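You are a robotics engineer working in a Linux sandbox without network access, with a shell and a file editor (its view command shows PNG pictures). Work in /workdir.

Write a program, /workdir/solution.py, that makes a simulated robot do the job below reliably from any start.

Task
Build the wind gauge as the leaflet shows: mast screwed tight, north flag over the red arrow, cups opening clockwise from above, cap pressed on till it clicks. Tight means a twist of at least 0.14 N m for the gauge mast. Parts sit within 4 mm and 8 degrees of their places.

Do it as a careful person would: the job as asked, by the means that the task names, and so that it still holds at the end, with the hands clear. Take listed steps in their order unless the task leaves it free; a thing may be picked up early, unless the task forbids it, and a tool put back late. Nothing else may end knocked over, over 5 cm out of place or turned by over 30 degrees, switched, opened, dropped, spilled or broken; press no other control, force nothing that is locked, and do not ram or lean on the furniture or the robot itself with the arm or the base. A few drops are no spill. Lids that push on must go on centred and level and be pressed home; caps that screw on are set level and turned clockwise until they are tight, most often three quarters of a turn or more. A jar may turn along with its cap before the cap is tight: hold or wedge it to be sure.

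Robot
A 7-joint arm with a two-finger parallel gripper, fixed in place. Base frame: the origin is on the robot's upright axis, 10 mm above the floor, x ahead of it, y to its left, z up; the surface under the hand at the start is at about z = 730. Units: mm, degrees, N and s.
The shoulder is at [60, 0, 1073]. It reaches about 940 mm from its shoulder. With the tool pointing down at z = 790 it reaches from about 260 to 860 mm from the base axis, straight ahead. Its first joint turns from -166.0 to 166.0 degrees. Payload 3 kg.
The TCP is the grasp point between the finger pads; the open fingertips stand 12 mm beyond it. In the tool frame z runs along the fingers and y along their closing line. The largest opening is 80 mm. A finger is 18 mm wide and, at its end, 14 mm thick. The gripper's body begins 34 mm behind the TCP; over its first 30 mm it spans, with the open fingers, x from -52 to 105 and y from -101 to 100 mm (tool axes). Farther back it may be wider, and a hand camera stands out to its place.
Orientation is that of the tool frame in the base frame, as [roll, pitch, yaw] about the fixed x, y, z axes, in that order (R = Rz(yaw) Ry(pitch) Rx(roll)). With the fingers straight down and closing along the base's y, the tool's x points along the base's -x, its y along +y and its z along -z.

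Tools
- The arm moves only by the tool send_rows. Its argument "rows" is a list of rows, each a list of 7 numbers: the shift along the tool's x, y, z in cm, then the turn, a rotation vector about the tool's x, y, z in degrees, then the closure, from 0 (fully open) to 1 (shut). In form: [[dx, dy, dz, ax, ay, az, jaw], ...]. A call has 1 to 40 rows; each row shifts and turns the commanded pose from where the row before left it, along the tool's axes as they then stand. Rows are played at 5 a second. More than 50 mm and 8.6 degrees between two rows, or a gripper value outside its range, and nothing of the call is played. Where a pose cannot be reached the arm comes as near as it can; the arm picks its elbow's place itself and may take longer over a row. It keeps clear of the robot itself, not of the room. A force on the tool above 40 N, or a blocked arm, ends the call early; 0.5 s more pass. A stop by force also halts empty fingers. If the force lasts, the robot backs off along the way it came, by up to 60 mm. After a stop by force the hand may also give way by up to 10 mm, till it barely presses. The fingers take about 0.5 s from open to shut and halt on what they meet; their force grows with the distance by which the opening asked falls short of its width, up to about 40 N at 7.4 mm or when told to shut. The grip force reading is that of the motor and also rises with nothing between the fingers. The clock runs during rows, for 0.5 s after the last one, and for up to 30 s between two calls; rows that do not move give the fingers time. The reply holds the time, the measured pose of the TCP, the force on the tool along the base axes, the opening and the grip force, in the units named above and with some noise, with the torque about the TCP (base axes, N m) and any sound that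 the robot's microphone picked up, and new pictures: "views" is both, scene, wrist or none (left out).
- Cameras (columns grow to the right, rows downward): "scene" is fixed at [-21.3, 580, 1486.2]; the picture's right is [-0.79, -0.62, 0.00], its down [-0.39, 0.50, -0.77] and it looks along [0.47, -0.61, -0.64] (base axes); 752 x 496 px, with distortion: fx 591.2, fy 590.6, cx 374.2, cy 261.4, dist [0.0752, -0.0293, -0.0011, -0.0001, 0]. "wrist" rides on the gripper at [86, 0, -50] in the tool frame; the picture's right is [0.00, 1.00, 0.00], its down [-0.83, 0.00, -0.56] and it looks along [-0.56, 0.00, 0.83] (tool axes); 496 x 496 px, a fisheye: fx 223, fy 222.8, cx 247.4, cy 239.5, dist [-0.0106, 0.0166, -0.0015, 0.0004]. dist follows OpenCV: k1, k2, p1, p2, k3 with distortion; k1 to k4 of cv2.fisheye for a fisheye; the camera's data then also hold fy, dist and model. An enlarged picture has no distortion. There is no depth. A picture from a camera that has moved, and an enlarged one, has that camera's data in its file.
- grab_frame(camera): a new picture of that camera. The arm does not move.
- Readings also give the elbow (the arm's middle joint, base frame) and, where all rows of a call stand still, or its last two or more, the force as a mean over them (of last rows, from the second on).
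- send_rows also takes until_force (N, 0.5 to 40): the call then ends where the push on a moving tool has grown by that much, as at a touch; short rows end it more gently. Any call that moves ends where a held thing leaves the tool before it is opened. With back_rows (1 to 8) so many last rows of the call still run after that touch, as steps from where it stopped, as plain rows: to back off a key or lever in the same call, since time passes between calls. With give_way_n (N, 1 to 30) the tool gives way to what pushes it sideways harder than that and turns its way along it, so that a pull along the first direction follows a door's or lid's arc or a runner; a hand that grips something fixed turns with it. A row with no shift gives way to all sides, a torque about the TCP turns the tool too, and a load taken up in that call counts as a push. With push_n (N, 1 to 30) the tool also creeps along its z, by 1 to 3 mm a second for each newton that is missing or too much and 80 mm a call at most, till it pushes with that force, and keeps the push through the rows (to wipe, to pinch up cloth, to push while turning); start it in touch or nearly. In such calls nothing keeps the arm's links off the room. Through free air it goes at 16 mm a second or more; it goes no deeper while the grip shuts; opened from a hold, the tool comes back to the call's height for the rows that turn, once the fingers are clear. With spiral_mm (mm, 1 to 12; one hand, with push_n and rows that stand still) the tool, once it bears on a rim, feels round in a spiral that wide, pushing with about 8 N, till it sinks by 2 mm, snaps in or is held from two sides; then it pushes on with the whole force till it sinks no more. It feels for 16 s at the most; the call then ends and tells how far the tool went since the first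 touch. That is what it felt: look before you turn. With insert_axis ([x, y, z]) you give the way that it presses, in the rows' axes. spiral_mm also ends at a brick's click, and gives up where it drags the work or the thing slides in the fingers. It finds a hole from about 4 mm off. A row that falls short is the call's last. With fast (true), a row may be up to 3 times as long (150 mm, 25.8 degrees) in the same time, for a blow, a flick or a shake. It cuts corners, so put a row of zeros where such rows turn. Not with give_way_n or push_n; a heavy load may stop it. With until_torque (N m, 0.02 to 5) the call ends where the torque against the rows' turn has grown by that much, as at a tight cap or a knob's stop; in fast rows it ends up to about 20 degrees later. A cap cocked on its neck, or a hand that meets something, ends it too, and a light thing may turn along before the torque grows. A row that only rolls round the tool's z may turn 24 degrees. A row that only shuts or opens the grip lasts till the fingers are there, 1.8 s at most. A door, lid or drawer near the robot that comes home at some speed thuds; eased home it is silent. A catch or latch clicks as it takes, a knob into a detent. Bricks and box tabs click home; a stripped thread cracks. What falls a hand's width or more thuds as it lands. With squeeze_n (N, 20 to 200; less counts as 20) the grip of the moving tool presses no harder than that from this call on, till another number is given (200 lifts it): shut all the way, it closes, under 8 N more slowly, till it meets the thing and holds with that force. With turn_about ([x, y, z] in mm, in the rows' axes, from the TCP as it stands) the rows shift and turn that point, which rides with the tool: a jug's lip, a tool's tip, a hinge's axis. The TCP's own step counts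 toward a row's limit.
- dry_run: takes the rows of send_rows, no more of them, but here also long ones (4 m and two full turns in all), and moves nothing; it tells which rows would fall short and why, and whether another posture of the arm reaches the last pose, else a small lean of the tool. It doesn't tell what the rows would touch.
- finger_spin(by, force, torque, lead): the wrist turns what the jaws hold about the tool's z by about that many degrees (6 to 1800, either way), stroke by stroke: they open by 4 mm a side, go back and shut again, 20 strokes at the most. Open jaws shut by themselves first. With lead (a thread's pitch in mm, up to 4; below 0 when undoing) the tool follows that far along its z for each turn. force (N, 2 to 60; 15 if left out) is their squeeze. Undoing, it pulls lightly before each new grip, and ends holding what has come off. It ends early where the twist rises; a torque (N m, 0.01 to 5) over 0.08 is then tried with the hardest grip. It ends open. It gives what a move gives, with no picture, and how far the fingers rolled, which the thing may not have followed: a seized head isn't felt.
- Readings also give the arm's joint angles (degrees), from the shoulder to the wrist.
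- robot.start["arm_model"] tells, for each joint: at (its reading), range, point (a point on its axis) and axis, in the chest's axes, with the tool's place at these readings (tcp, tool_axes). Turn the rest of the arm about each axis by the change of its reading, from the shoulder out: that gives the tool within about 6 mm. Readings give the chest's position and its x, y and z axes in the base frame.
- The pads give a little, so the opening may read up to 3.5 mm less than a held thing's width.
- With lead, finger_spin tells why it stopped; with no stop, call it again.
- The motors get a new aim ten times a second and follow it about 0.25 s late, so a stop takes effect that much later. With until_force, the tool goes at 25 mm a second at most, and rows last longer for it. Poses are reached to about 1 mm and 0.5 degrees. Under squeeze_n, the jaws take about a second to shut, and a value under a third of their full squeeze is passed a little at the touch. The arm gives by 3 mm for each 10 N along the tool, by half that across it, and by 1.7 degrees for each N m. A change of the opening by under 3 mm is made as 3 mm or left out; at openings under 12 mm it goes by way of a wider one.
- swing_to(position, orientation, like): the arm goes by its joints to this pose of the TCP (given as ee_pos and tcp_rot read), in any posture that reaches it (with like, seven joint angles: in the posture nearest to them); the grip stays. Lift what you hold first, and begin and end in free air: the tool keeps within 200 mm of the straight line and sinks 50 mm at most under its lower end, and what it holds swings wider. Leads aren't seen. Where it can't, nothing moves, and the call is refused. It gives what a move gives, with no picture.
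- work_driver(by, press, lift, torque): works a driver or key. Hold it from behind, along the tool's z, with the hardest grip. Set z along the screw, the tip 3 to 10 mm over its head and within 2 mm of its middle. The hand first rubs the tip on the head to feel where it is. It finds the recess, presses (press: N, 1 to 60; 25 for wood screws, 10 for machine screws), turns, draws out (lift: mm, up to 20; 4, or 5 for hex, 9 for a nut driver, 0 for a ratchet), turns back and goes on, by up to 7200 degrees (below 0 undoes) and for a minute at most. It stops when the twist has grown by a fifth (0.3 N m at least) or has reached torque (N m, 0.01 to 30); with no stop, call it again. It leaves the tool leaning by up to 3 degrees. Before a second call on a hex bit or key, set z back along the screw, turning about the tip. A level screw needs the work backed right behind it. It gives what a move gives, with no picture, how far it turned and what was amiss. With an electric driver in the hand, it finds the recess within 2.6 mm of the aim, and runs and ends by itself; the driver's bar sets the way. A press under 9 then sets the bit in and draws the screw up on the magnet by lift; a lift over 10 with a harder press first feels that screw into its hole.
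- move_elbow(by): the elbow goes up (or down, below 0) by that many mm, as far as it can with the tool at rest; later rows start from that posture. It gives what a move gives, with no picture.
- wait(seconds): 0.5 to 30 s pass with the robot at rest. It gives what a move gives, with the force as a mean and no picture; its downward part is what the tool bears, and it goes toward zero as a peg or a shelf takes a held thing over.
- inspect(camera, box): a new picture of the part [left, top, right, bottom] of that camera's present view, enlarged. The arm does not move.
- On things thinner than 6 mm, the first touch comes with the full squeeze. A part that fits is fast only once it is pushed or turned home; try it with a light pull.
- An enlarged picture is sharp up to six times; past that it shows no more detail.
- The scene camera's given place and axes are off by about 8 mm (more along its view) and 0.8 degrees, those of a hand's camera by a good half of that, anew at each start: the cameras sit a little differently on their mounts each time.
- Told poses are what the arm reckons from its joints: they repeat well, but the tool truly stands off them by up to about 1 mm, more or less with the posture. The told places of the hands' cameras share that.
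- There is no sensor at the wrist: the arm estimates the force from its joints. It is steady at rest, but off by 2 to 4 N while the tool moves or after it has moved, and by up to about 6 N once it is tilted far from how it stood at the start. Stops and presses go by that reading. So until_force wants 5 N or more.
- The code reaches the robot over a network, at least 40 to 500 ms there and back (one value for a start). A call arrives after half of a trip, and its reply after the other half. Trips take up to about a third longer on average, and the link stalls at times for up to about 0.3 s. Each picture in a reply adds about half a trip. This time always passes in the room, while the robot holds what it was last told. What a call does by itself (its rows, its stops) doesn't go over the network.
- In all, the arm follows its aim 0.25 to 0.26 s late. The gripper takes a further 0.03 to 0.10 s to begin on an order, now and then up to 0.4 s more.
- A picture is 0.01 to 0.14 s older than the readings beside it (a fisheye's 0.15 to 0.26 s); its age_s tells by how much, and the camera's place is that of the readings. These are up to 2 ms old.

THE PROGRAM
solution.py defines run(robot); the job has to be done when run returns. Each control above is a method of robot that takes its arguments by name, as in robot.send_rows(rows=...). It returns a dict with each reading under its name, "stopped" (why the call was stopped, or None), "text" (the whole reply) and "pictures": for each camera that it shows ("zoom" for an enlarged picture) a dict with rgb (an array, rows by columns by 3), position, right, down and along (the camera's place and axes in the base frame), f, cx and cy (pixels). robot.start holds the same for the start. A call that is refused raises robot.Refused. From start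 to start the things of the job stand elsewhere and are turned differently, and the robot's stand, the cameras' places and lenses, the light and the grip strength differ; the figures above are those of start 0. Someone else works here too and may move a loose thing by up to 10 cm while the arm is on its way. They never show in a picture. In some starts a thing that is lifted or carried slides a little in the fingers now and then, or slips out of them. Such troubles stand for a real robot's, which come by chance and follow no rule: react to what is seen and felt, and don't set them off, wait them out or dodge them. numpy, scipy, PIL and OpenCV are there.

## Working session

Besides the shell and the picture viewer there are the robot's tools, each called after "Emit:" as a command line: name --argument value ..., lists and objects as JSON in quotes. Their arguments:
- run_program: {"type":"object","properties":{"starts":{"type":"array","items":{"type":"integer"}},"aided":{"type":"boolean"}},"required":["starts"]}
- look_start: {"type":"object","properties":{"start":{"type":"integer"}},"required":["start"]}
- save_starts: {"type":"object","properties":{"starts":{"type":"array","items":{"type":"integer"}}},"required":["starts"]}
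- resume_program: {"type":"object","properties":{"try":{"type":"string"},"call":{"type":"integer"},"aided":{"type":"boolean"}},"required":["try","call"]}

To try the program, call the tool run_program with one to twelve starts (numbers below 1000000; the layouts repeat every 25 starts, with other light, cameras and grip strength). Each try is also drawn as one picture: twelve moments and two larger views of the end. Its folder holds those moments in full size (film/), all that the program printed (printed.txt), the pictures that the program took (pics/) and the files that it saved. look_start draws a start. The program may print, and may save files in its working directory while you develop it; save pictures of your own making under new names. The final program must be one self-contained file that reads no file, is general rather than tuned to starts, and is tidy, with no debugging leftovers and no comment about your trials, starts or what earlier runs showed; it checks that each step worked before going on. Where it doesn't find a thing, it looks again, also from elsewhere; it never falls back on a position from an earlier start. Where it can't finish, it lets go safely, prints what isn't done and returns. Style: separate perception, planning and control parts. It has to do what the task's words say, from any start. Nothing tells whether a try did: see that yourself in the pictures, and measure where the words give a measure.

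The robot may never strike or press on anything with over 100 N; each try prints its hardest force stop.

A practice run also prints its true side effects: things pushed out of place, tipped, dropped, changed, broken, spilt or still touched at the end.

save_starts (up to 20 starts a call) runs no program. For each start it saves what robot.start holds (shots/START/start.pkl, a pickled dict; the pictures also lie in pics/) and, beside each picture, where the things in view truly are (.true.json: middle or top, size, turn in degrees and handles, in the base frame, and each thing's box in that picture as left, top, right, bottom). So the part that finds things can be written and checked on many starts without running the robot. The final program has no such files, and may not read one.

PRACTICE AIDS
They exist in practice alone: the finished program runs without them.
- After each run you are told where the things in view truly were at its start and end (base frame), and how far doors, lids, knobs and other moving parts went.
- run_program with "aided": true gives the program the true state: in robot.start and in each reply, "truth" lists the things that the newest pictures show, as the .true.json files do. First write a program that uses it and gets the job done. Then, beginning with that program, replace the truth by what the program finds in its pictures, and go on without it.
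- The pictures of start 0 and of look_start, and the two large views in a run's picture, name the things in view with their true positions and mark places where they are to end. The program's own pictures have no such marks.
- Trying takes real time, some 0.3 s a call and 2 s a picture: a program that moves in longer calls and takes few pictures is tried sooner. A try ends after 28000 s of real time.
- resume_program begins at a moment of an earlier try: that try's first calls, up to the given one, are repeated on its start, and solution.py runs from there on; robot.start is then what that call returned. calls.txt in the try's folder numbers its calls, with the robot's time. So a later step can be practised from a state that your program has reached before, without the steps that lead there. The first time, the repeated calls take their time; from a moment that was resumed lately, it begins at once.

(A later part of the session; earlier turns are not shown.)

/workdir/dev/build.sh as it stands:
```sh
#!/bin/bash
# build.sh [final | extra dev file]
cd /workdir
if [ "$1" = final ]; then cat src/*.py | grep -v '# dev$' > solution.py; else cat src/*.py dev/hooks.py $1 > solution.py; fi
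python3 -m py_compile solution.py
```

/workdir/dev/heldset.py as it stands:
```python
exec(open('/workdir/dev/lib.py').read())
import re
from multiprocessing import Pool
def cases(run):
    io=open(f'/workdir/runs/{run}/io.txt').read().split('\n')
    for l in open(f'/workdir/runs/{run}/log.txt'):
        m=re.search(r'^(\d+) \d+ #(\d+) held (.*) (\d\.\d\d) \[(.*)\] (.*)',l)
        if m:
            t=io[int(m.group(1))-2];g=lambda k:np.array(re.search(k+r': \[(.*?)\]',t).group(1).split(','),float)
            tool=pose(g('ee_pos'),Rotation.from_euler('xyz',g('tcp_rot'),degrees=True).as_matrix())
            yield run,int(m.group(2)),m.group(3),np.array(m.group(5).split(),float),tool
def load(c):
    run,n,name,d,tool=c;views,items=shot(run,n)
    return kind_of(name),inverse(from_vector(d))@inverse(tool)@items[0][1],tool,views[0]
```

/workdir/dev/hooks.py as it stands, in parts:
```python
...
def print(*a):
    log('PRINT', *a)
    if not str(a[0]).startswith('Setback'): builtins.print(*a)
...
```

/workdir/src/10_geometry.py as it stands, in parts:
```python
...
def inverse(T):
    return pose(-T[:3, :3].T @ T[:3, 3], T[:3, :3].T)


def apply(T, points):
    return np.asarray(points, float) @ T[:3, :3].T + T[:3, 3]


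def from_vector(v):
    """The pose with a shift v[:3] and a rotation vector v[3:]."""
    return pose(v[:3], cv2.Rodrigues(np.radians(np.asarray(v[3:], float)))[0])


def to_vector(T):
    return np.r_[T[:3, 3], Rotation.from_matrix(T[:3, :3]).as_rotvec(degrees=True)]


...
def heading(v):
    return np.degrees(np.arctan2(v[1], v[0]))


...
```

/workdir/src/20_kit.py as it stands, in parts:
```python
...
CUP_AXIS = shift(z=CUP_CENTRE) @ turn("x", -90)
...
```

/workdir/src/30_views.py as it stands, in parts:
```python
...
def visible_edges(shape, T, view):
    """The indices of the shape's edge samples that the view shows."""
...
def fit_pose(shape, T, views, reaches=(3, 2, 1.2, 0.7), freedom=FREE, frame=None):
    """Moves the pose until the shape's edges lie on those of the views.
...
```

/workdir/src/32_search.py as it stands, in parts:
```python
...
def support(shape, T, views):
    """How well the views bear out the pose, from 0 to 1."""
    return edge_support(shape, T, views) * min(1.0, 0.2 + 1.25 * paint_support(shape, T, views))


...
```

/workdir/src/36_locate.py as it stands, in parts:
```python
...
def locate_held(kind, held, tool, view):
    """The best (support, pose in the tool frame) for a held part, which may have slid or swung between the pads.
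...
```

```bash
cd /workdir && cat src/54_handler.py src/60_job.py
```

```text
# =============================================================================
# Control: taking parts and putting them in place
# =============================================================================

def centred(held, hold):
    """A part's pose in the hand once the closing pads have squared it up."""
    frame = held @ hold.frame
    normal = frame[:3, 1] * np.sign(frame[1, 1])
    squared = from_vector(np.r_[0, 0, 0, np.degrees(np.cross(normal, (0, 1, 0)))]) @ pose(axes=frame[:3, :3])
    return shift(frame[0, 3], 0, frame[2, 3]) @ squared @ inverse(hold.frame)


class Prober:
    """Chooses where to feel for a seat's mouth, from a belief about how far it lies from where it is seen."""
    OFFSETS = np.array(list(itertools.product(np.linspace(-4.5, 4.5, 31), repeat=2)))

    def __init__(self):
        self.belief = (2 + np.sum(self.OFFSETS ** 2, axis=1)) ** -2

    def _chances(self, spots):
        """For each spot and each offset of the mouth, how likely a push at that spot goes in."""
        return np.clip(1.8 - cdist(spots, self.OFFSETS, "chebyshev"), 0, 0.9)

    def aim(self):
        return self.OFFSETS[np.argmax(self._chances(self.OFFSETS) @ self.belief)]

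    def note_miss(self, spot):
        self.belief = self.belief * (1 - self._chances([spot])[0])


class Handler:
    """The hand's skills."""
    MOST_PROBES = 11
    # By so many degrees the hand can turn about the mast, with its camera between two arms of the cross.
    STROKE = 28

    def __init__(self, mover, scout, planner):
        self.mover, self.scout, self.planner = mover, scout, planner
        self.arm, self.world = mover.arm, scout.world
        self.grip = self.taken_from = None

    @property
    def held_pose(self):
        return self.arm.tool @ self.mover.held

    @property
    def held_tip(self):
        """The point of the held part that goes into its seat first."""
        return apply(self.held_pose, (0, 0, self.mover.part.kind.shape.low[2]))

    def carry_out(self, transfer):
        self.pick(transfer)
        if transfer.goal.seat:
            self.insert(seat_goals(transfer.part.kind, [transfer.goal.seat]))
        else:
            self.park(parking_goals([transfer.goal.pose]))

    @contextlib.contextmanager
    def _attempt_at(self, tool):
        """After a setback at this pose of the tool, plans prefer other poses."""
        try:
            yield
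        except Setback:
            self.planner.shunned.append(tool)
            raise

    def pick(self, transfer):
        """Takes the part and lifts it clear."""
        arm, part, grip = self.arm, transfer.part, transfer.grip
        with self._attempt_at(part.pose @ grip.tool):
            arm.set_opening(grip.opening)
            self.mover.hover(transfer.way_in)
            self.scout.sight_from_above(part, (part.pose @ grip.tool)[:3, 3])
            self._lower_onto(part, part.pose @ grip.tool)
            arm.set_opening(0, grip.hold.squeeze)
            log("shut", arm.opening, grip.hold.width, to_vector(inverse(part.pose @ grip.tool) @ arm.tool))  # dev
            self.grip, self.taken_from, arm.sounds = grip, part.pose, ""
            if not self._holds():
                arm.set_opening(grip.opening)
                raise Setback(f"the jaws missed the {part.kind.name}")
            self.mover.part, self.mover.held = part, centred(inverse(arm.tool) @ part.pose, grip.hold)
            part.pose, part.seat, part.mounted = None, None, False
            if arm.nudge(30 * UP, force=15):
                raise Setback(f"the {part.kind.name} has not come up with the hand")
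            self.check_hold()

    def _lower_onto(self, part, tool):
        """Lowers the open hand to the grip; where the fingertips have to go down to the tray, until they touch it."""
        arm, out = self.arm, way_out(tool)
        is_low = Load(arm.opening).clearance(self.world.obstacles((part,)), shift(*-2 * out) @ tool, 1.0) < 0
        if not arm.feel(shift(*5 * out) @ tool):
            arm.nudge(tool[:3, 3] - 2.5 * is_low * out - arm.tool[:3, 3], speed=6, force=6)
        if (arm.tool[:3, 3] - tool[:3, 3]) @ out > 3:
            raise Knock(f"the fingers met something above the {part.kind.name}")

    def _holds(self):
        hold = self.grip.hold
        return max(0 if hold.is_rough else hold.width - 4, 0.6) < self.arm.opening < hold.width + 2.5

    def check_hold(self):
        """Measures how the part lies in the hand, and returns the view in which it did."""
        arm, kind = self.arm, self.mover.part.kind
        arm.settle()
        if not self._holds():
            raise Setback(f"the {kind.name} has slipped")
        if self.grip.hold.is_rough:
            return None
        view = self.scout.picture(0.7 * self.held_pose[:3, 3] + 0.3 * arm.tool[:3, 3], 35 + 0.45 * np.linalg.norm(self.mover.held[:3, 3]))
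        score, held = locate_held(kind, self.mover.held, arm.tool, view)
        show("held " + kind.name, [view], kind.shape, arm.tool @ held, score, to_vector(held @ inverse(self.mover.held)), arm.opening)  # dev
        if score < LIKELY - 0.1:
            raise Setback(f"the {kind.name} has turned in the fingers")
        self.mover.held = held
        return view

    def carry(self, goals):
        """Brings the held part over one of the goals, and returns that goal."""
        part = self.mover.part
        transfers = self.planner.placements(part, [replace(self.grip, tool=inverse(self.mover.held))], goals, margin=-2.2)
        for transfer in transfers[:10]:
            way = self.planner.way_to_place(transfer)
            if way:
                with contextlib.suppress(NoWay), self._attempt_at(way.poses[-1]):
                    self.mover.hover(way)
                    return transfer.goal
        self.planner.shunned.append(self.taken_from @ self.grip.tool)
        raise Setback(f"the {part.kind.name} can't be brought to its place in this grip")

    def release(self):
        """Opens the jaws and draws the fingers off the part."""
        self.mover.part.pose = self.held_pose
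        self.mover.part = self.mover.held = None
        self.arm.set_opening(max(release_opening(self.grip.hold), self.arm.opening + 6))
        self.arm.nudge(25 * way_out(self.arm.tool), force=12)

    def park(self, goals):
        """Lays the held part down on the tray."""
        goal = self.carry(goals)
        self.arm.nudge(goal.pose[:3, 3] - UP - self.held_pose[:3, 3], speed=12, force=6)
        self.release()

    def insert(self, goals):
        """Puts the held part into its seat, probing round the mouth where it doesn't go in at once."""
        part, goal, prober = self.mover.part, self.carry(goals), Prober()
        seat, depth = goal.seat, goal.lift - HEADROOM
        place = inverse(seat.pose) @ goal.pose
        with self._attempt_at(goal.pose @ inverse(self.mover.held)):
            for _ in range(self.MOST_PROBES):
                self.scout.sight_carrier(seat.carrier, self.check_hold())
                if gap(goal.pose, seat.pose @ place)[0] > 8:
                    goal = self.carry([replace(goal, pose=seat.pose @ place)])
                    self.scout.sight_carrier(seat.carrier, self.check_hold())
                mouth = seat.pose @ shift(*prober.aim(), depth) @ place
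                if self._is_caught(seat, depth, self._enter(mouth, depth)):
                    break
                prober.note_miss(apply(inverse(seat.pose), self.held_tip)[:2])
                self.arm.nudge(UP * (mouth[2, 3] + HEADROOM - 2 - self.held_pose[2, 3]), force=15)
            else:
                raise Setback(f"the {part.kind.name} doesn't find its way in")
            self._slide_down(mouth @ shift(z=-depth), beyond=4 * (depth > seat.depth - 0.1))
        self.release()
        part.pose, part.seat = seat.pose @ shift(z=seat.proud), seat

    def _enter(self, mouth, depth):
        """Lines the part up at the pose in which it meets the seat's mouth, and pushes; returns how far it went past it."""
        arm, kind = self.arm, self.mover.part.kind
        push = depth - 0.5 if kind.has_tenon else min(depth, 7)

        def way_to(height):
            return apply(mouth, (0, 0, height + kind.shape.low[2])) - self.held_tip

        if gap(mouth, self.held_pose)[1] > 0.8 and arm.feel(mouth @ shift(z=HEADROOM - 3) @ inverse(self.mover.held), speed=12):
            return 0.0
        for height in (6, 3):
            arm.nudge(way_to(height), speed=12)
        log("align", -way_to(0), gap(mouth, self.held_pose)[1], arm.force)  # dev
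        arm.nudge(way_to(1) * (0.7, 0.7, 1), -(1 + push) * mouth[:3, 2], speed=5, force=7)
        log("enter", -way_to(0), arm.force, arm.stopped)  # dev
        return way_to(0)[2]

    def _is_caught(self, seat, depth, sunk):
        """Whether the held part, which has sunk so far past the seat's mouth, is inside it.

        An arm that spins on the mast tips or turns aside under a tenon that misses its slot, so there it takes more proof.
        """
        if seat.carrier.kind not in SPINNERS:
            return sunk > min(depth / 2, 4.5)
        if sunk < 9:
            return False
        self.scout.sight_carrier(seat.carrier, self.check_hold())
        return np.linalg.norm(apply(inverse(seat.pose), self.held_tip)[:2]) < 4

    def _slide_down(self, target, beyond):
        """Lowers the part along what guides it, easing off any push from the side."""
        arm, axis = self.arm, target[:3, 2]

        def left():
            return (self.held_pose[:3, 3] - target[:3, 3]) @ axis

        for force in (10, 10, 20):
            stopped = False
            while left() > 5 and not stopped:
                ease = 0.1 * arm.force * (1, 1, 0) * (np.linalg.norm(arm.force[:2]) > 3)
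                stopped = arm.nudge(ease - axis * min(left() - 3, 25), speed=20, force=force)
                log("down", (self.held_pose - target)[:3, 3], arm.force, arm.stopped)  # dev
            if left() <= 5:
                arm.nudge(-axis * (left() + beyond), speed=6, force=force)
                log("home", (self.held_pose - target)[:3, 3], arm.force, arm.stopped)  # dev
            if left() < 2.5 or not self._holds():
                return
        raise Setback(f"the {self.mover.part.kind.name} sticks on its way down")

    def let_go(self):
        """After a setback: lays down what the hand still holds, or notes where it was lost."""
        arm, part = self.arm, self.mover.part
        if part is None:
            return
        arm.set_opening(0, self.grip.hold.squeeze)
        if arm.opening > 0.6:
            with contextlib.suppress(Setback):
                turns = [*self.planner.tray_rests(part.kind), pose(axes=self.taken_from[:3, :3])]
                poses = [T for rest in turns for T in self.planner.parking_poses(part, rest)] + [self.taken_from]
                return self.park(parking_goals(poses, np.linspace(0, 6, len(poses))))
        below = np.r_[self.held_pose[:2, 3], self.world.tray[2, 3]]
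        self.release()
        part.pose = set_down(part.kind.shape, part.kind.rests[0], below)

    def _reach_for(self, ways, opening):
        """Brings the empty hand along the first of the ways up to its last leg, and returns the pose at its end."""
        for way in itertools.islice(ways, 5):
            with contextlib.suppress(NoWay):
                self.arm.set_opening(opening)
                self.mover.hover(way)
                return way.poses[-1]
        raise NoWay("the hand has no way to the mast")

    def screw_tight(self, mast):
        """Spins the mast down its thread by the rod, then tightens it by the foot, where the pads have more leverage."""
        is_snug = self._spin_down(mast)
        mast.pose = mast.seat.pose
        self.scout.measure_carrier(mast.seat.carrier)
        if not is_snug and not (self.scout.measure(mast) and mast.seat.misfit(mast)[1] < 1.5):
            raise Setback("the mast doesn't go down its thread")
        self._tighten(mast)

    def _spin_down(self, mast):
        """Turns the rod clockwise; tells whether the end of the thread was felt twice running. A weak grip may slip before."""
        arm, stops = self.arm, 0
        tool = self._reach_for(self.planner.ways_from_above(mast.seat.pose @ shift(z=MAST_LENGTH - 12), 20), 20)
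        with self._attempt_at(tool):
            self._lower_onto(mast, tool)
        for angle in (540, 540, 420, 150, 90, 90):
            arm.spin(by=angle, force=60, lead=THREAD_PITCH, torque=SNUG_TWIST)
            log("spin", arm.text.split("fingers rolled")[1], (arm.tool - tool)[:3, 3], angle_between(arm.tool[:3, 2], -UP))  # dev
            stops = stops + 1 if "torque asked" in (arm.stopped or "") else 0
            if stops == 2:
                break
            drift = inverse(tool) @ arm.tool
            arm.feel(tool @ shift(z=drift[2, 3]) @ turn("z", heading(drift[:3, 0])))
        arm.nudge(35 * UP)
        return stops == 2

    def _tighten(self, mast):
        """Turns the foot clockwise in strokes that each go far past tight, so that the pads slip on it like a clutch."""
        arm, foot = self.arm, mast.seat.pose @ shift(z=MAST_FOOT - 12)
        tool = self._reach_for(self.planner.ways_from_aside(foot, 30, self.STROKE), 30)
        with self._attempt_at(tool):
            self._lower_onto(mast, tool)
            for _ in range(4):
                arm.set_opening(0, TIGHTENING_SQUEEZE)
                arm.settle()
                step = to_vector(inverse(arm.tool) @ foot @ turn("z", -1) @ inverse(foot) @ arm.tool)
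                has_turned = 16 < arm.opening < 22 and not arm.play([step] * self.STROKE, until_force=15)
                log("stroke", has_turned, arm.opening, arm.force, arm.text.split("gripper_force")[1][:7], angle_between(arm.tool[:3, 2], -UP))  # dev
                arm.set_opening(30)
                if not has_turned or arm.feel(tool):
                    raise Setback("the hand can't turn the mast's foot")

    def press_home(self, cap):
        """Presses on the cap with the shut fingers, ever harder, until it clicks."""
        arm = self.arm

        def has_clicked():
            return "snap" in arm.sounds or "click" in arm.sounds

        top = cap.seat.pose @ shift(z=cap.seat.misfit(cap)[1] + CAP_HEIGHT)
        tool = self._reach_for(self.planner.ways_from_above(top @ shift(z=FINGERTIP + 2), 0), 0)
        for force in (18, 27, 34):
            arm.nudge(tool[:3, 3] - 25 * UP - arm.tool[:3, 3], speed=5, force=force)
            log("press", (arm.tool - tool)[:3, 3], arm.sounds)  # dev
            if has_clicked():
                break
        arm.nudge(25 * UP)
        if not has_clicked():
            raise Setback("the cap doesn't click")
        cap.pose = cap.seat.pose


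# =============================================================================
# The job
# =============================================================================

class Job:
    MOST_MOVES = 16

    def __init__(self, robot):
        arm = Arm(robot)
        cameras, kinematics = Cameras(robot, arm), Kinematics(robot.start)
        self.world = World(find_base(arm, cameras, kinematics))
        router = Router(kinematics, self.world)
        self.mover, self.planner = Mover(arm, router), Planner(router)
        self.assembly = Assembly(self.planner)
        self.scout = Scout(self.mover, cameras)
        self.handler = Handler(self.mover, self.scout, self.planner)
        self.knocks = 0

    def persist(self, step, tries):
        """Repeats a step until it tells that it is done; tells whether it did. Knocks hint at a thing that was overlooked."""
        for _ in range(tries):
            try:
                if self.knocks >= 3:
                    self.knocks = 0
                    self.take_stock(pitch=25)
                if step():
                    return True
            except Setback as setback:
                print(f"Setback: {setback}.")
                self.knocks += isinstance(setback, Knock)
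                self.handler.let_go()
        return False

    def get_bearings(self):
        self.scout.measure_base()
        self.scout.measure_leaflet()
        self.take_stock()
        dump(self.world, self.planner)  # dev
        return True

    def take_stock(self, pitch=0):
        for part in self.scout.survey(pitch):
            with contextlib.suppress(Setback):
                self.scout.pin_down(part)

    def carry_out(self, transfer):
        log("PLAN", describe(transfer))  # dev
        if transfer.goal.seat:
            self.scout.measure_carrier(transfer.goal.seat.carrier)
        self.handler.carry_out(transfer)

    def set_aside(self, part):
        self.scout.pin_down(part)
        transfer = self.assembly.aside(part)
        if transfer:
            self.carry_out(transfer)
        return True

    def advance(self, part, seats):
        """Makes the next move on a measured part's way to one of the seats."""
        dump(self.world, self.planner)  # dev
        measured = [part]
        while (transfer := self.assembly.next_transfer(part, seats)) and transfer.part not in measured:
            self.scout.pin_down(transfer.part)
            measured.append(transfer.part)
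        if transfer is None:
            self.scout.look_around(part.middle)
            self.assembly.cleared.clear()
            self.planner.shunned.clear()
            raise Setback(f"the hand has no way to take the {part.kind.name}")
        self.carry_out(transfer)
        self.assembly.cleared.add((transfer.part, part))

    def stand_up(self, flag):
        """Works toward having the flag stand in a holder; tells whether it does."""
        self.scout.pin_down(flag)
        if any(seat.holds(flag) for seat in self.assembly.racks + self.assembly.seats(flag)):
            return True
        self.advance(flag, self.assembly.free_racks(flag) or self.assembly.seats(flag))
        return False

    def mount(self, part):
        """Works toward having the part fast in its seat; tells whether it is."""
        self.scout.pin_down(part)
        seats = self.assembly.seats(part)
        seat = next((seat for seat in seats if seat.holds(part, loosely=True)), None)
        if seat is None:
            self.advance(part, seats)
            return False
        if part.seat is not seat:
            part.pose, part.seat = seat.aligned(part), seat
        fasten = {MAST: self.handler.screw_tight, CAP: self.handler.press_home}.get(part.kind)
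        if fasten:
            fasten(part)
            self.scout.measure_carrier(seat.carrier)
            self.scout.measure(part)
        part.mounted = seat.holds(part)
        log("MOUNTED", part.kind.name, part.mounted, seat.misfit(part))  # dev
        return part.mounted

    def assemble(self):
        """Takes the leaflet's steps that are still open, in their order; tells whether all are done."""
        last_flag = self.world.part(SOUTH)
        for _ in range(2 * len(KINDS)):
            part = next((part for part in self.assembly.steps if not part.mounted), None)
            if part is None:
                return True
            if part.kind is NORTH and not last_flag.mounted:
                self.persist(functools.partial(self.stand_up, last_flag), self.MOST_MOVES)
            if not self.persist(functools.partial(self.mount, part), self.MOST_MOVES):
                break
        return False

    def inspect(self):
        """Looks whether the parts that stand in slots have stayed there; tells whether all have."""
        self.scout.measure(self.world.base)
        for carrier in map(self.world.part, (CROSS, BOOM, ROTOR)):
            self.scout.measure(carrier)
            for part in self.world.parts:
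                if part.seat.carrier is carrier:
                    part.mounted = self.scout.is_seated(part)
                    log("FINAL", part.kind.name, part.mounted, part.seat.misfit(part))  # dev
        return all(part.mounted for part in self.world.parts)

    def build(self):
        if self.persist(self.get_bearings, 3):
            for part in self.assembly.hemmed_in():
                self.persist(functools.partial(self.set_aside, part), 4)
            self.persist(lambda: not self.assemble() or self.inspect(), 3)
        with contextlib.suppress(Setback):
            self.mover.withdraw()
        return [part.kind.name for part in self.assembly.steps if not part.mounted]


def run(robot):
    robot = Logged(robot)  # dev
    try:
        missing = Job(robot).build()
    except Setback as setback:
        print(f"Not done: {setback}, so nothing is built.")
    else:
        print("Not done: " + ", ".join(missing) + "." if missing else "The wind gauge is built.")
```

```bash
cd /workdir && cat > dev/heldtest5.py <<'EOF'
exec(open('/workdir/dev/heldset.py').read())
def foot(kind,T,view):
    i=visible_edges(kind.shape,T,view);return int((kind.shape.edge[i][:,2]<8).sum())
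def one(c):
    kind,held,tool,view=load(c);s,T=locate_held(kind,held,tool,view);tip=(0,0,kind.shape.low[2])
    s0=support(kind.shape,fit_pose(kind.shape,tool@held,[view],(1.8,1.1,.7,.5),(0.7,0.7,0.7,1.5,1,1.5),tool),[view])
    spin=heading((inverse(held@CUP_AXIS)@T@CUP_AXIS)[:3,0])
    return c,s0,s,spin,foot(kind,tool@held,view),foot(kind,tool@T,view),np.linalg.norm(apply(T,tip)-apply(from_vector(c[3])@held,tip)),to_vector(T@inverse(held))
if __name__=='__main__':
    cs=[c for r in sorted(glob.glob('/workdir/runs/%s_start*'%sys.argv[1])) for c in cases(os.path.basename(r)) if sys.argv[2] in c[2]]
    with Pool(2) as p: res=p.map(one,cs,4)
    for c,s0,s,sp,f0,f1,e,d in res:
        if abs(sp)>3 or f0<25: print(c[0][-2:],c[1],'%.2f %.2f spin %.0f foot %d %d e %.1f'%(s0,s,sp,f0,f1,e),d.round(0))
    print(len(res),np.percentile([r[4] for r in res],(0,5,25,50,75)))
EOF
dev/build.sh; time python3 dev/heldtest5.py 025 cup
```

```text
26 147 0.53 0.67 spin -18 foot 12 14 e 16.1 [ 1. -0. -1.  3.  1. 17.]
26 148 0.67 0.67 spin -0 foot 11 10 e 0.2 [-0.  0. -0.  0.  0. -0.]
26 150 0.67 0.67 spin -0 foot 10 10 e 0.0 [ 0. -0.  0.  0.  0. -0.]
26 152 0.73 0.73 spin -0 foot 10 10 e 0.0 [ 0. -0.  0.  0.  0. -0.]
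26 172 0.44 0.72 spin 3 foot 2 1 e 2.9 [-2. -0.  1.  0.  1.  3.]
26 173 0.71 0.76 spin 0 foot 1 1 e 0.2 [ 0. -0.  0. -0. -0.  0.]
26 175 0.76 0.76 spin 0 foot 1 2 e 0.2 [-0. -0. -0. -0. -0.  0.]
27 186 0.63 0.63 spin -0 foot 0 0 e 0.1 [-0. -0. -0. -0.  0.  0.]
27 187 0.65 0.72 spin 18 foot 0 0 e 16.8 [-1.  0.  0.  3.  0. 18.]
27 189 0.67 0.73 spin 9 foot 0 0 e 9.1 [-1. -0.  1.  1.  0.  9.]
27 199 0.42 0.55 spin 7 foot 46 46 e 6.2 [ 0.  0. -0.  5. -0. -4.]
27 200 0.37 0.51 spin 7 foot 46 46 e 6.0 [ 0.  0.  0.  5.  0. -4.]
27 202 0.40 0.51 spin 6 foot 46 46 e 5.7 [ 0.  0.  0.  5. -0. -4.]
27 204 0.40 0.52 spin 7 foot 46 46 e 6.0 [ 0.  0.  0.  5. -0. -4.]
27 206 0.40 0.51 spin 6 foot 46 46 e 5.8 [ 0.  0.  0.  5. -0. -4.]
27 208 0.40 0.52 spin 6 foot 46 46 e 5.6 [-0.  0. -0.  5. -0. -4.]
27 210 0.42 0.53 spin 6 foot 46 46 e 5.8 [ 0.  0.  0.  5. -0. -4.]
27 212 0.41 0.51 spin 6 foot 46 46 e 5.9 [ 0.  0.  0.  5. -0. -4.]
27 214 0.41 0.50 spin 6 foot 46 46 e 5.4 [-0.  1.  0.  5. -0. -4.]
27 216 0.41 0.52 spin 6 foot 46 46 e 5.6 [-0.  0. -0.  5. -0. -4.]
27 218 0.39 0.51 spin 6 foot 46 46 e 5.8 [ 0.  0.  0.  5. -0. -4.]
27 220 0.37 0.51 spin 6 foot 46 46 e 5.8 [ 0.  0.  0.  5.  0. -4.]
27 222 0.40 0.51 spin 6 foot 46 46 e 5.5 [ 0.  0.  0.  5. -0. -4.]
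27 227 0.57 0.66 spin 12 foot 5 0 e 11.1 [ -0.   0.   1.  -2.   0. -12.]
27 228 0.60 0.60 spin -0 foot 5 5 e 0.1 [-0.  0.  0.  0.  0. -0.]
27 230 0.63 0.63 spin -0 foot 5 5 e 0.1 [-0.  0.  0.  0.  0. -0.]
27 232 0.62 0.61 spin -0 foot 5 5 e 0.1 [-0.  0.  0.  0.  0. -0.]
27 234 0.63 0.63 spin -0 foot 5 5 e 0.0 [-0. -0. -0.  0.  0. -0.]
27 236 0.65 0.65 spin -0 foot 5 5 e 0.1 [ 0. -0.  0.  0.  0. -0.]
27 238 0.64 0.64 spin 0 foot 5 5 e 0.0 [-0.  0. -0. -0.  0. -0.]
27 240 0.63 0.63 spin 0 foot 5 5 e 0.1 [ 0.  0.  0.  0.  0. -0.]
27 242 0.62 0.62 spin -0 foot 5 5 e 0.0 [ 0. -0.  0.  0.  0. -0.]
27 244 0.60 0.60 spin -0 foot 5 5 e 0.0 [ 0.  0.  0.  0.  0. -0.]
27 246 0.60 0.60 spin -0 foot 5 5 e 0.0 [-0. -0.  0.  0.  0. -0.]
27 248 0.58 0.58 spin 0 foot 5 5 e 0.0 [ 0.  0.  0.  0.  0. -0.]
32 148 0.51 0.68 spin 19 foot 0 0 e 16.2 [-2. -0.  1.  3. -1. 18.]
32 149 0.67 0.73 spin -2 foot 0 0 e 2.1 [ 1. -0. -0. -1.  0. -2.]
32 151 0.70 0.79 spin 4 foot 0 0 e 3.7 [ 0. -0. -0. -1.  0.  4.]
33 11 0.42 0.63 spin -14 foot 46 46 e 12.7 [ -1.  -1.   0. -11.   1.   9.]
33 13 0.38 0.57 spin -14 foot 46 46 e 14.9 [  0.  -1.  -0. -12.  -4.   7.]
36 167 0.57 0.64 spin -15 foot 4 3 e 13.4 [-0. -0. -0.  4.  0. 14.]
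36 168 0.70 0.70 spin -0 foot 3 3 e 0.1 [ 0. -0.  0.  0.  0. -0.]
36 170 0.67 0.72 spin -21 foot 3 3 e 18.2 [-1.  0.  0.  6. -0. 20.]
38 232 0.41 0.61 spin 6 foot 37 27 e 4.9 [ 1. -1. -2.  0.  1. -6.]
38 241 0.25 0.64 spin -20 foot 0 0 e 18.8 [-1.  0. -1.  9.  3. 18.]
38 242 0.25 0.69 spin -25 foot 0 0 e 21.4 [ 1.  0.  2. 11.  1. 22.]
45 165 0.69 0.74 spin 18 foot 0 0 e 16.1 [ -0.   0.  -1.  -6.   0. -17.]
45 166 0.73 0.73 spin -0 foot 0 0 e 0.1 [ 0.  0.  0. -0.  0.  0.]
45 168 0.69 0.73 spin -21 foot 0 0 e 18.7 [ 0.  0.  0.  7.  0. 20.]
48 167 0.42 0.65 spin 10 foot 94 102 e 9.1 [  1.   0.  -0.   2.  -1. -10.]
48 169 0.40 0.65 spin 11 foot 94 102 e 9.4 [ -0.   0.  -1.   2.  -1. -10.]
48 171 0.43 0.65 spin 11 foot 94 102 e 9.3 [  0.   0.  -0.   2.  -1. -10.]
48 173 0.35 0.62 spin 13 foot 94 102 e 12.5 [  1.   0.  -0.   2.  -1. -13.]
48 175 0.47 0.63 spin 14 foot 94 102 e 12.6 [  0.   0.   0.   2.  -0. -14.]
48 177 0.49 0.61 spin 14 foot 94 102 e 12.6 [ -0.   0.  -0.   2.  -0. -14.]
48 179 0.52 0.63 spin 14 foot 94 102 e 12.4 [ -0.   1.   0.   2.   0. -14.]
48 181 0.48 0.63 spin 14 foot 94 102 e 12.6 [ -0.   0.   0.   2.   0. -14.]
48 183 0.49 0.63 spin 14 foot 94 102 e 12.7 [ -0.   0.  -0.   2.   0. -14.]
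48 185 0.52 0.65 spin 14 foot 94 102 e 12.7 [ -0.   0.   0.   2.   0. -14.]
48 187 0.50 0.63 spin 14 foot 94 102 e 12.6 [  0.   1.   0.   2.   0. -14.]
48 192 0.60 0.65 spin -6 foot 5 3 e 5.2 [ 0.  0. -0.  0.  0.  6.]
48 193 0.68 0.68 spin -0 foot 4 4 e 0.1 [ 0.  0.  0. -0.  0.  0.]
48 195 0.61 0.72 spin -0 foot 3 8 e 1.2 [-0.  0. -0. -0. -1.  0.]
149 [ 0.  0. 25. 46. 93.]
real	2m19.799s
user	4m30.835s
sys	0m1.533s
```

```bash
cd /workdir && cat src/44_planner.py
```

```text
# =============================================================================
# Planning: ways for the hand
# =============================================================================

MARGIN, ARM_MARGIN = 0.8, 12.0
FREE_AIR = 20.0
PAD_MIDDLE, FINGERTIP = 3.0, 12.0
HEADROOM = 12.0


@dataclass
class Load:
    """The jaws' opening, and the shape that they hold with its pose in the tool frame."""
    opening: float
    shape: Shape = None
    held: np.ndarray = None

    def clearance(self, obstacles, tool, enough):
        least = obstacles.clearance(hand_shape(round(self.opening)), tool, enough)
        return least if self.shape is None else obstacles.clearance(self.shape, tool @ self.held, least)


@dataclass
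class Approach:
    """Tool poses joined by straight lines, from free air to the work, and the posture at the first."""
    poses: list
    posture: np.ndarray


def way_out(tool):
    """The most upward direction along the pads' faces."""
    closing = tool[:3, 1]
    return unit(UP - closing[2] * closing)


class Router:
    """Finds ways from free air to the work, and swings through free air."""

    def __init__(self, kinematics, world):
        self.kinematics, self.world = kinematics, world
        self.refused = []

    def arm_room(self, obstacles, posture, enough):
        """By how much the forearm and the wrist exceed their margin, up to enough."""
        (points,), (axes,), _ = self.kinematics.chain(posture)
        forearm = pose(points[5], np.c_[np.cross(axes[5], axes[4]), axes[5], axes[4]])
        wrist = pose(points[5], np.c_[np.cross(axes[6], axes[5]), -axes[5], axes[6]])
        return obstacles.clearance(WRIST, wrist, obstacles.clearance(FOREARM, forearm, enough + ARM_MARGIN)) - ARM_MARGIN

    def room(self, obstacles, postures, load):
        """The clearance of the arm, the hand and its load in each posture, up to FREE_AIR."""
        return (self.arm_room(obstacles, posture, load.clearance(obstacles, tool, FREE_AIR))
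                for posture, tool in zip(np.atleast_2d(postures), self.kinematics.chain(postures)[2]))

    def is_free(self, obstacles, posture, load):
        return next(self.room(obstacles, posture, load)) > FREE_AIR - 0.01

    def follow(self, posture, tool):
        """The posture after a short straight move to this pose, or None where the arm can't follow."""
        (after,), (reached,) = self.kinematics.solve(tool, posture)
        return after if reached and np.abs(after - posture).max() < 30 else None

    def gate(self, tool, posture, load):
        """The nearest pose in free air that a straight move reaches, with its posture; or None."""
        near, wide = self.world.obstacles(), self.world.obstacles(cluttered=True)
        inward = unit((self.kinematics.shoulder - tool[:3, 3]) * (1, 1, 0))
        outward = unit((tool[:3, 3] - self.world.tray[:3, 3]) * (1, 1, 0))
        least, least_for_arm = load.clearance(near, tool, 4.0) - 0.6, self.arm_room(near, posture, 0.0) - 2
        ways = [(way, posture) for way in unit([UP, UP - tool[:3, 2], -tool[:3, 2], 2 * UP + inward, UP + outward])]
        for length in np.arange(0, 330, 8.0):
            open_ways = []
            for way, posture in ways:
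                T = shift(*way * length) @ tool
                posture = self.follow(posture, T) if load.clearance(near, T, 4.0) >= least else None
                if posture is not None and self.arm_room(near, posture, 0.0) >= least_for_arm:
                    if self.is_free(wide, posture, load):
                        return T, posture
                    open_ways.append((way, posture))
            ways = open_ways
        return None

    def approach(self, tool, posture, lift, load):
        """The way to a tool pose that ends with a move against the vector lift, or None."""
        hover = shift(*lift) @ tool
        obstacles = self.world.obstacles()
        for share in np.linspace(0, 1, 4):
            posture = self.follow(posture, shift(*lift * share) @ tool)
            if posture is None or self.arm_room(obstacles, posture, 0.0) < -2:
                return None
        gate = self.gate(hover, posture, load)
        return gate and Approach([gate[0], hover, tool], gate[1])

    def raised(self, posture):
        """Postures with the tool higher up and nearer to the robot."""
        tool = self.kinematics.tool_at(posture)
        inward = (self.kinematics.shoulder - tool[:3, 3]) * (1, 1, 0)
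        pull = unit(inward) * np.clip(np.linalg.norm(inward) - 480, -60, 150)
        targets = [shift(*UP * rise + share * pull) @ tool for rise in (50, 120, 200, 280) for share in (0, 1)]
        postures, reached = self.kinematics.solve(np.array(targets), [posture] * len(targets))
        return list(postures[reached])

    def swings(self, start, end, load):
        """The postures through which the arm best swings from start to end, or None. A load is kept over the tray."""
        obstacles = self.world.obstacles(cluttered=True)
        least = min(14.0, *(room - 1 for room in self.room(obstacles, [start, end], load)))
        nodes = [start, end] + self.raised(start) + self.raised(end) + self.raised((start + end) / 2)

        @functools.lru_cache(maxsize=None)
        def is_clear(a, b):
            if any(np.abs(nodes[a] - first).max() < 6 and np.abs(nodes[b] - last).max() < 15 for first, last in self.refused):
                return False
            distance, angle = gap(self.kinematics.tool_at(nodes[a]), self.kinematics.tool_at(nodes[b]))
            count = int(max(distance / 15 + angle / 6, np.abs(nodes[a] - nodes[b]).max() / 4)) + 3
            return all(room >= least for room in self.room(obstacles, np.linspace(nodes[a], nodes[b], count), load))

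        @functools.lru_cache(maxsize=None)
        def cost(a, b):
            effort = 25 + np.linalg.norm((nodes[a] - nodes[b]) * JOINT_EFFORT)
            if load.shape is None:
                return effort
            places = apply(inverse(self.world.tray), self.kinematics.chain(np.linspace(nodes[a], nodes[b], 7))[2][:, :3, 3])
            return effort * (1 + np.maximum(TRAY_FRONT + 60 - places[:, 1], 0).mean() / 30)

        paths = [(0, *stops, 1) for count in range(3) for stops in itertools.permutations(range(2, len(nodes)), count)]
        for path in sorted(paths, key=lambda path: sum(map(cost, path, path[1:]))):
            if all(is_clear(a, b) for a, b in zip(path, path[1:])):
                return [nodes[k] for k in path[1:]]
        return None

    def viewpoints(self, point, distance, sights, mount, start, load):
        """Postures in free air from which the wrist camera sees the point, the best first.

        sights holds (direction of sight, cost) pairs; mount is the camera's pose in the tool frame.
        """
        obstacles = self.world.obstacles(cluttered=True)
        tools, costs = [], []
        for sight, cost in sights:
            for bearing in heading(point - self.kinematics.shoulder) + np.arange(0, 360, 90):
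                across = unit(np.cross(sight, turn("z", bearing)[:3, 0]))
                camera = pose(point - distance * sight, np.c_[np.cross(across, sight), across, sight])
                tools.append(camera @ turn("y", 20) @ shift(*-mount[:3, 3]))
                costs.append(cost)
        options = [(cost + self.kinematics.strain(found[0])[0] + np.linalg.norm((found[0] - start) * JOINT_EFFORT) / 100, found[0])
                   for cost, found in zip(costs, self.kinematics.postures(tools)) if len(found)]
        for _, posture in sorted(options, key=lambda option: option[0]):
            if self.is_free(obstacles, posture, load):
                yield posture


# =============================================================================
# Planning: grips, and transfers of a part from where it lies to where it belongs
# =============================================================================

@dataclass
class Grip:
    """How the hand takes a part: the tool's pose in the part's frame, and the opening on the way there."""
    hold: Hold
    tool: np.ndarray
    opening: float
    cost: float


@dataclass
class Goal:
    """A pose for a part, reached straight down from lift mm above; without a seat, it is on the tray."""
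    pose: np.ndarray
    lift: float
    cost: float = 0.0
    seat: Seat = None


@dataclass
class Transfer:
    part: Part
    grip: Grip
    goal: Goal
    cost: float
    way_in: Approach = None


def release_opening(hold):
    return float(np.clip(hold.width + 8, 13, 80))


def seat_goals(kind, seats, cost=0.0):
    return [Goal(seat.pose @ shift(z=drop) @ twin, seat.depth - drop + HEADROOM, cost + drop / 20, seat)
            for seat in seats for twin in kind.twins() for drop in seat.drops]


def parking_goals(poses, costs=itertools.repeat(0.0)):
    """A part that lay askew may have to be let go a little above the tray."""
    return [Goal(shift(z=drop) @ T, 20, cost + drop / 3) for T, cost in zip(poses, costs) for drop in (0.6, 2, 4, 7, 11)]


def bite(points):
    """How far inside the pads' outline these points of the tool frame lie."""
    return np.minimum(9 - np.abs(points[:, 0]), np.minimum(points[:, 2] + 5.3, FINGERTIP - points[:, 2]))


class Planner:
    """Chooses grips that suit both ends of a transfer."""
    LEANS = range(-80, 81, 5)

    def __init__(self, router):
        self.router, self.kinematics, self.world = router, router.kinematics, router.world
        self.shunned = []

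    def grips(self, kind, T, obstacles):
        """The grips on a part at this pose that leave the hand clear of the obstacles."""
        own = apply(T, kind.shape.cloud)
        grips = []
        for hold, flip in itertools.product(kind.holds, (1, -1)):
            frame = T @ hold.frame
            closing, out = flip * frame[:3, 1], way_out(frame)
            if abs(closing[2]) > 0.8:
                continue
            axes = np.c_[np.cross(closing, -out), closing, -out]
            for lean, (x, z, cost) in itertools.product(self.LEANS, hold.anchors):
                tool = pose(apply(frame, (x, 0, z)), axes) @ turn("y", lean) @ shift(z=-PAD_MIDDLE)
                if not self.kinematics.may_reach(tool):
                    continue
                for spare, penalty in ((12, 0), (6, 0.7)):
                    opening = max(hold.width + spare, 13.0)
                    clear = self._backed_off(tool, out, opening, obstacles)
                    weakness = None if clear is None else self._weakness(hold, frame, clear, own)
                    if weakness is not None:
                        overhang = max(np.linalg.norm((own.mean(axis=0) - clear[:3, 3])[:2]) - 28, 0)
                        grips.append(Grip(hold, inverse(T) @ clear, opening, cost + penalty + weakness + abs(lean) / 50 + overhang / 25))
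                        break
        return grips

    def rough_grips(self, kind, T, obstacles):
        """Level grips across a part's bulk in all directions, which do to move it to a better place."""
        own = apply(T, kind.shape.cloud)
        middle = own.mean(axis=0)
        inward = unit((self.kinematics.shoulder - middle) * (1, 1, 0))
        points = [(middle, 0), ((middle + T[:3, 3]) / 2, 0), (middle + 7 * inward, 2), (middle + 13 * inward, 5)]
        grips = []
        for (point, cost), yaw, lean in itertools.product(points, range(0, 360, 8), range(-20, 61, 8)):
            tool = shift(*point) @ turn("z", yaw) @ UPSIDE_DOWN @ turn("y", lean) @ shift(z=-PAD_MIDDLE)
            local = apply(inverse(tool), own)
            across = np.r_[local[np.abs(local[:, 0]) < 11, 1], 0]
            tool, opening = tool @ shift(y=(across.min() + across.max()) / 2), np.ptp(across) + 10
            tool = self._backed_off(tool, UP, opening, obstacles) if opening <= 80 and self.kinematics.may_reach(tool) else None
            if tool is not None:
                local = apply(inverse(tool), own)
                caught = np.sum(bite(local) > 0.5)
                if caught >= 12 and hand_shape(round(opening)).distance(local).min() > MARGIN:
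                    hold = Hold(inverse(T) @ tool, np.ptp(across), squeeze=LIGHT_SQUEEZE)
                    grips.append(Grip(hold, hold.frame, opening, 3 + cost + 60 / caught + abs(lean) / 50))
        return grips

    @staticmethod
    def _backed_off(tool, out, opening, obstacles):
        """The tool's pose drawn back just far enough to clear the obstacles, or None."""
        back = 0.0
        for _ in range(6):
            T = shift(*out * back) @ tool
            lack = MARGIN - obstacles.clearance(hand_shape(round(opening)), T, MARGIN)
            if lack < 0.05:
                return T
            back += lack / out[2]
            if back > 16:
                break
        return None

    @staticmethod
    def _weakness(hold, frame, tool, own):
        """The cost of a small touch between the pads and the part; None where the hand can't hold it so."""
        back = inverse(tool)
        points = apply(back @ frame, np.insert(hold.patch, 1, 0, axis=1))
        depths = bite(points)
        size = np.linalg.norm(np.ptp(points[depths > 0], axis=0)) if depths.max() > 1.5 else 0
        if size < 2.5 or hand_shape(round(hold.width) + 3).distance(apply(back, own)).min() < 0.3:
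            return None
        return 12 / size + 2 / depths.max()

    def _ease(self, tools, openings, obstacles, lifts, margin=MARGIN - 0.2):
        """For each tool pose how hard it is to work there; None where it can't be done."""
        results = [None] * len(tools)
        tight = {}
        for k, (tool, opening, moves) in enumerate(zip(tools, openings, lifts)):
            if tool[2, 2] < -0.08 - 0.04 * margin and self.kinematics.may_reach(tool):
                hand = hand_shape(round(opening))
                if obstacles.clearance(hand, tool, MARGIN) > margin:
                    steps = [shift(*move * share) @ tool for move in moves
                             for share in np.linspace(0, 1, int(np.linalg.norm(move) / 8) + 2)[1:]]
                    least = min(obstacles.clearance(hand, T, 4.0) for T in steps)
                    setbacks = sum(np.all(np.less(gap(tool, T), (25, 22))) for T in self.shunned)
                    if least > margin and setbacks < 3:
                        tight[k] = (4 - least) / 3 + 2 * setbacks
        for k, found in zip(tight, self.kinematics.postures([tools[k] for k in tight])):
            for posture in found:
                room = self.router.arm_room(obstacles, posture, 20.0)
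                if room > margin:
                    results[k] = tight[k] + (20 - room) / 20 + self.kinematics.strain(posture)[0]
                    break
        return results

    def _reachable(self, grips, T, obstacles):
        tools = [T @ grip.tool for grip in grips]
        eases = self._ease(tools, [grip.opening for grip in grips], obstacles, [[30 * way_out(tool)] for tool in tools])
        return sorted((replace(grip, cost=grip.cost + ease) for grip, ease in zip(grips, eases) if ease is not None),
                      key=lambda grip: grip.cost)

    def picks(self, part, rough=False):
        """The grips with which the arm can take the part, the best first."""
        obstacles = self.world.obstacles(without=(part,))
        grips = (self.rough_grips if rough else self.grips)(part.kind, part.pose, obstacles)
        return self._reachable(grips, part.pose, obstacles)

    def placements(self, part, grips, goals, enough=12, **options):
        """Transfers that bring the part to a goal with one of the grips, the best first."""
        obstacles = self.world.obstacles(without=(part,))
        pairs = sorted((Transfer(part, grip, goal, grip.cost + goal.cost) for grip in grips for goal in goals), key=lambda t: t.cost)
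        found = []
        for first in range(0, min(len(pairs), 20000), 200):
            batch = pairs[first:first + 200]
            if len(found) >= enough and found[enough - 1].cost < batch[0].cost + 0.5:
                break
            tools = [t.goal.pose @ t.grip.tool for t in batch]
            eases = self._ease(tools, [release_opening(t.grip.hold) for t in batch], obstacles,
                               [[t.goal.lift * UP, 25 * way_out(tool)] for t, tool in zip(batch, tools)], **options)
            found += [replace(t, cost=t.cost + ease) for t, ease in zip(batch, eases) if ease is not None]
            found.sort(key=lambda t: t.cost)
        return found

    def way_to_pick(self, part, grip):
        tool = part.pose @ grip.tool
        return self.way(tool, 30 * way_out(tool), Load(grip.opening))

    def way_to_place(self, transfer):
        load = Load(transfer.grip.hold.width, transfer.part.kind.shape, inverse(transfer.grip.tool))
        with self.world.supposing(transfer.part):
            return self.way(transfer.goal.pose @ transfer.grip.tool, transfer.goal.lift * UP, load)

    def way(self, tool, lift, load):
        ways = (self.router.approach(tool, posture, lift, load) for posture in self.kinematics.postures([tool])[0])
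        return next(filter(None, ways), None)

    def _ways_down(self, tools, opening):
        """The ways down to these poses of the empty hand, the easiest first."""
        eases = self._ease(tools, [opening] * len(tools), self.world.obstacles(), [[30 * UP]] * len(tools))
        ranked = sorted((ease, k) for k, ease in enumerate(eases) if ease is not None)
        return filter(None, (self.way(tools[k], 30 * UP, Load(opening)) for _, k in ranked))

    def ways_from_above(self, T, opening):
        """Ways for the empty hand to a pose's origin, pointing down its z."""
        return self._ways_down([T @ turn("z", yaw) @ UPSIDE_DOWN for yaw in range(0, 360, 15)], opening)

    def ways_from_aside(self, T, opening, sweep):
        """Ways for the pads to either side of a pose's origin, from which the hand can sweep clockwise about its z."""
        obstacles = self.world.obstacles()

        def arc(tool):
            return [T @ turn("z", -angle) @ inverse(T) @ tool for angle in np.linspace(0, sweep, 5)]

        def arm_follows(way):
            posture, (gate, _, tool) = way.posture, way.poses
            for step in [shift(*(gate - tool)[:3, 3] * share) @ tool for share in np.linspace(1, 0, 8)] + arc(tool):
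                posture = self.router.follow(posture, step)
                if posture is None or self.router.arm_room(obstacles, posture, 0.0) < -2:
                    return False
            return True

        tools = [T @ turn("z", yaw) @ UPSIDE_DOWN @ turn("y", lean) @ shift(z=-PAD_MIDDLE)
                 for yaw in range(0, 360, 2) for lean in (-60, -55, 80)]
        tools = [tool for tool in tools if all(Load(opening).clearance(obstacles, step, 2.0) > 1.5 for step in arc(tool))]
        return filter(arm_follows, self._ways_down(tools, opening))

    def direct(self, part, grips, goals):
        """The best transfer of the part to one of the goals, or None."""
        ways = {}
        for transfer in self.placements(part, grips, goals)[:40]:
            if id(transfer.grip) not in ways:
                ways[id(transfer.grip)] = self.way_to_pick(part, transfer.grip)
            transfer.way_in = ways[id(transfer.grip)]
            if transfer.way_in and self.way_to_place(transfer):
                return transfer
        return None

    def free_spots(self, part, count=7):
        """Clear places on the tray for the part, the handiest first."""
        spots = apply(self.world.tray, [(x, y, 0) for x in range(-400, 401, 20) for y in range(-170, 81, 20)])
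        points = np.concatenate(self.world.obstacles(without=(part,)).clouds)
        tall = np.r_[points[points[:, 2] > self.world.tray[2, 3] + 35], apply(self.world.base.pose, circle(100, 0))]
        room = cKDTree(np.r_[points, tall][:, :2]).query(spots[:, :2])[0] - part.kind.shape.radius
        elbow_room = cKDTree(tall[:, :2]).query(spots[:, :2])[0]
        reach = np.linalg.norm((spots - self.kinematics.shoulder)[:, :2], axis=1)
        merit = np.minimum(room, 40) / 20 + np.minimum(elbow_room, 150) / 50 - np.abs(reach - 500) / 120
        chosen = []
        for k in np.argsort(-merit):
            if room[k] > 8 and len(chosen) < count and all(np.linalg.norm(spots[k] - other) > 70 for other in chosen):
                chosen.append(spots[k])
        return chosen

    def parking_poses(self, part, rest):
        """The part's poses at free places and in various directions, for one way of resting."""
        return [set_down(part.kind.shape, turn("z", yaw) @ rest, spot) for spot in self.free_spots(part) for yaw in range(0, 360, 30)]

    @staticmethod
    def tray_rests(kind):
        return [rest for rest in kind.rests if not kind.has_tenon or rest[2, 2] < 0.5] or kind.falls

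    def staged(self, part, grips, goals):
        """The best transfer to a free place from which another grip brings the part to a goal, or None."""
        obstacles = self.world.obstacles(without=(part,))
        ground = Obstacles(obstacles.blocks, obstacles.clouds[-1:])
        poses, costs = [], []
        for family in filter(None, (self.parking_poses(part, rest) for rest in self.tray_rests(part.kind) if grips)):
            finals = {}
            for transfer in self.placements(part, self.grips(part.kind, family[0], ground), goals, enough=30)[:40]:
                if len(finals) < 12 and id(transfer.grip) not in finals and self.way_to_place(transfer):
                    finals[id(transfer.grip)] = replace(transfer.grip, cost=transfer.cost)
            for T in family:
                reachable = self._reachable(list(finals.values()), T, obstacles)
                if reachable:
                    cost = reachable[0].cost + 1.5 / len(reachable)
                    poses += [T] + [T @ teeter for teeter in part.kind.teeters]
                    costs += [cost] + [cost + 3] * len(part.kind.teeters)
        return self.direct(part, thinned(np.array(grips), 40), parking_goals(poses, costs))

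    def aside(self, part, stands=()):
        """The best transfer to one of the stands or to any other free place, or None."""
        def elsewhere(rests):
            poses = [T for rest in rests for T in self.parking_poses(part, rest)
                     if np.linalg.norm(apply(T, part.kind.shape.middle) - part.middle) > 60]
            return parking_goals(poses, np.linspace(0, 2, len(poses)))

        grips = thinned(np.array(self.picks(part)), 40)
        transfer = self.direct(part, grips, seat_goals(part.kind, stands)) if part.kind.has_tenon else None
        if transfer or part.seat:
            return transfer
        return (self.direct(part, grips, elsewhere(self.tray_rests(part.kind)))
                or self.direct(part, self.picks(part, rough=True)[:40], elsewhere([pose(axes=part.pose[:3, :3])])))

    def toward(self, part, goals):
        """The next transfer on the part's way to a goal, or None. Where no one grip does, it is first laid down elsewhere."""
        grips = self.picks(part)
        return self.direct(part, grips, goals) or self.staged(part, grips, goals) or (self.aside(part) if len(grips) < 15 else None)
```

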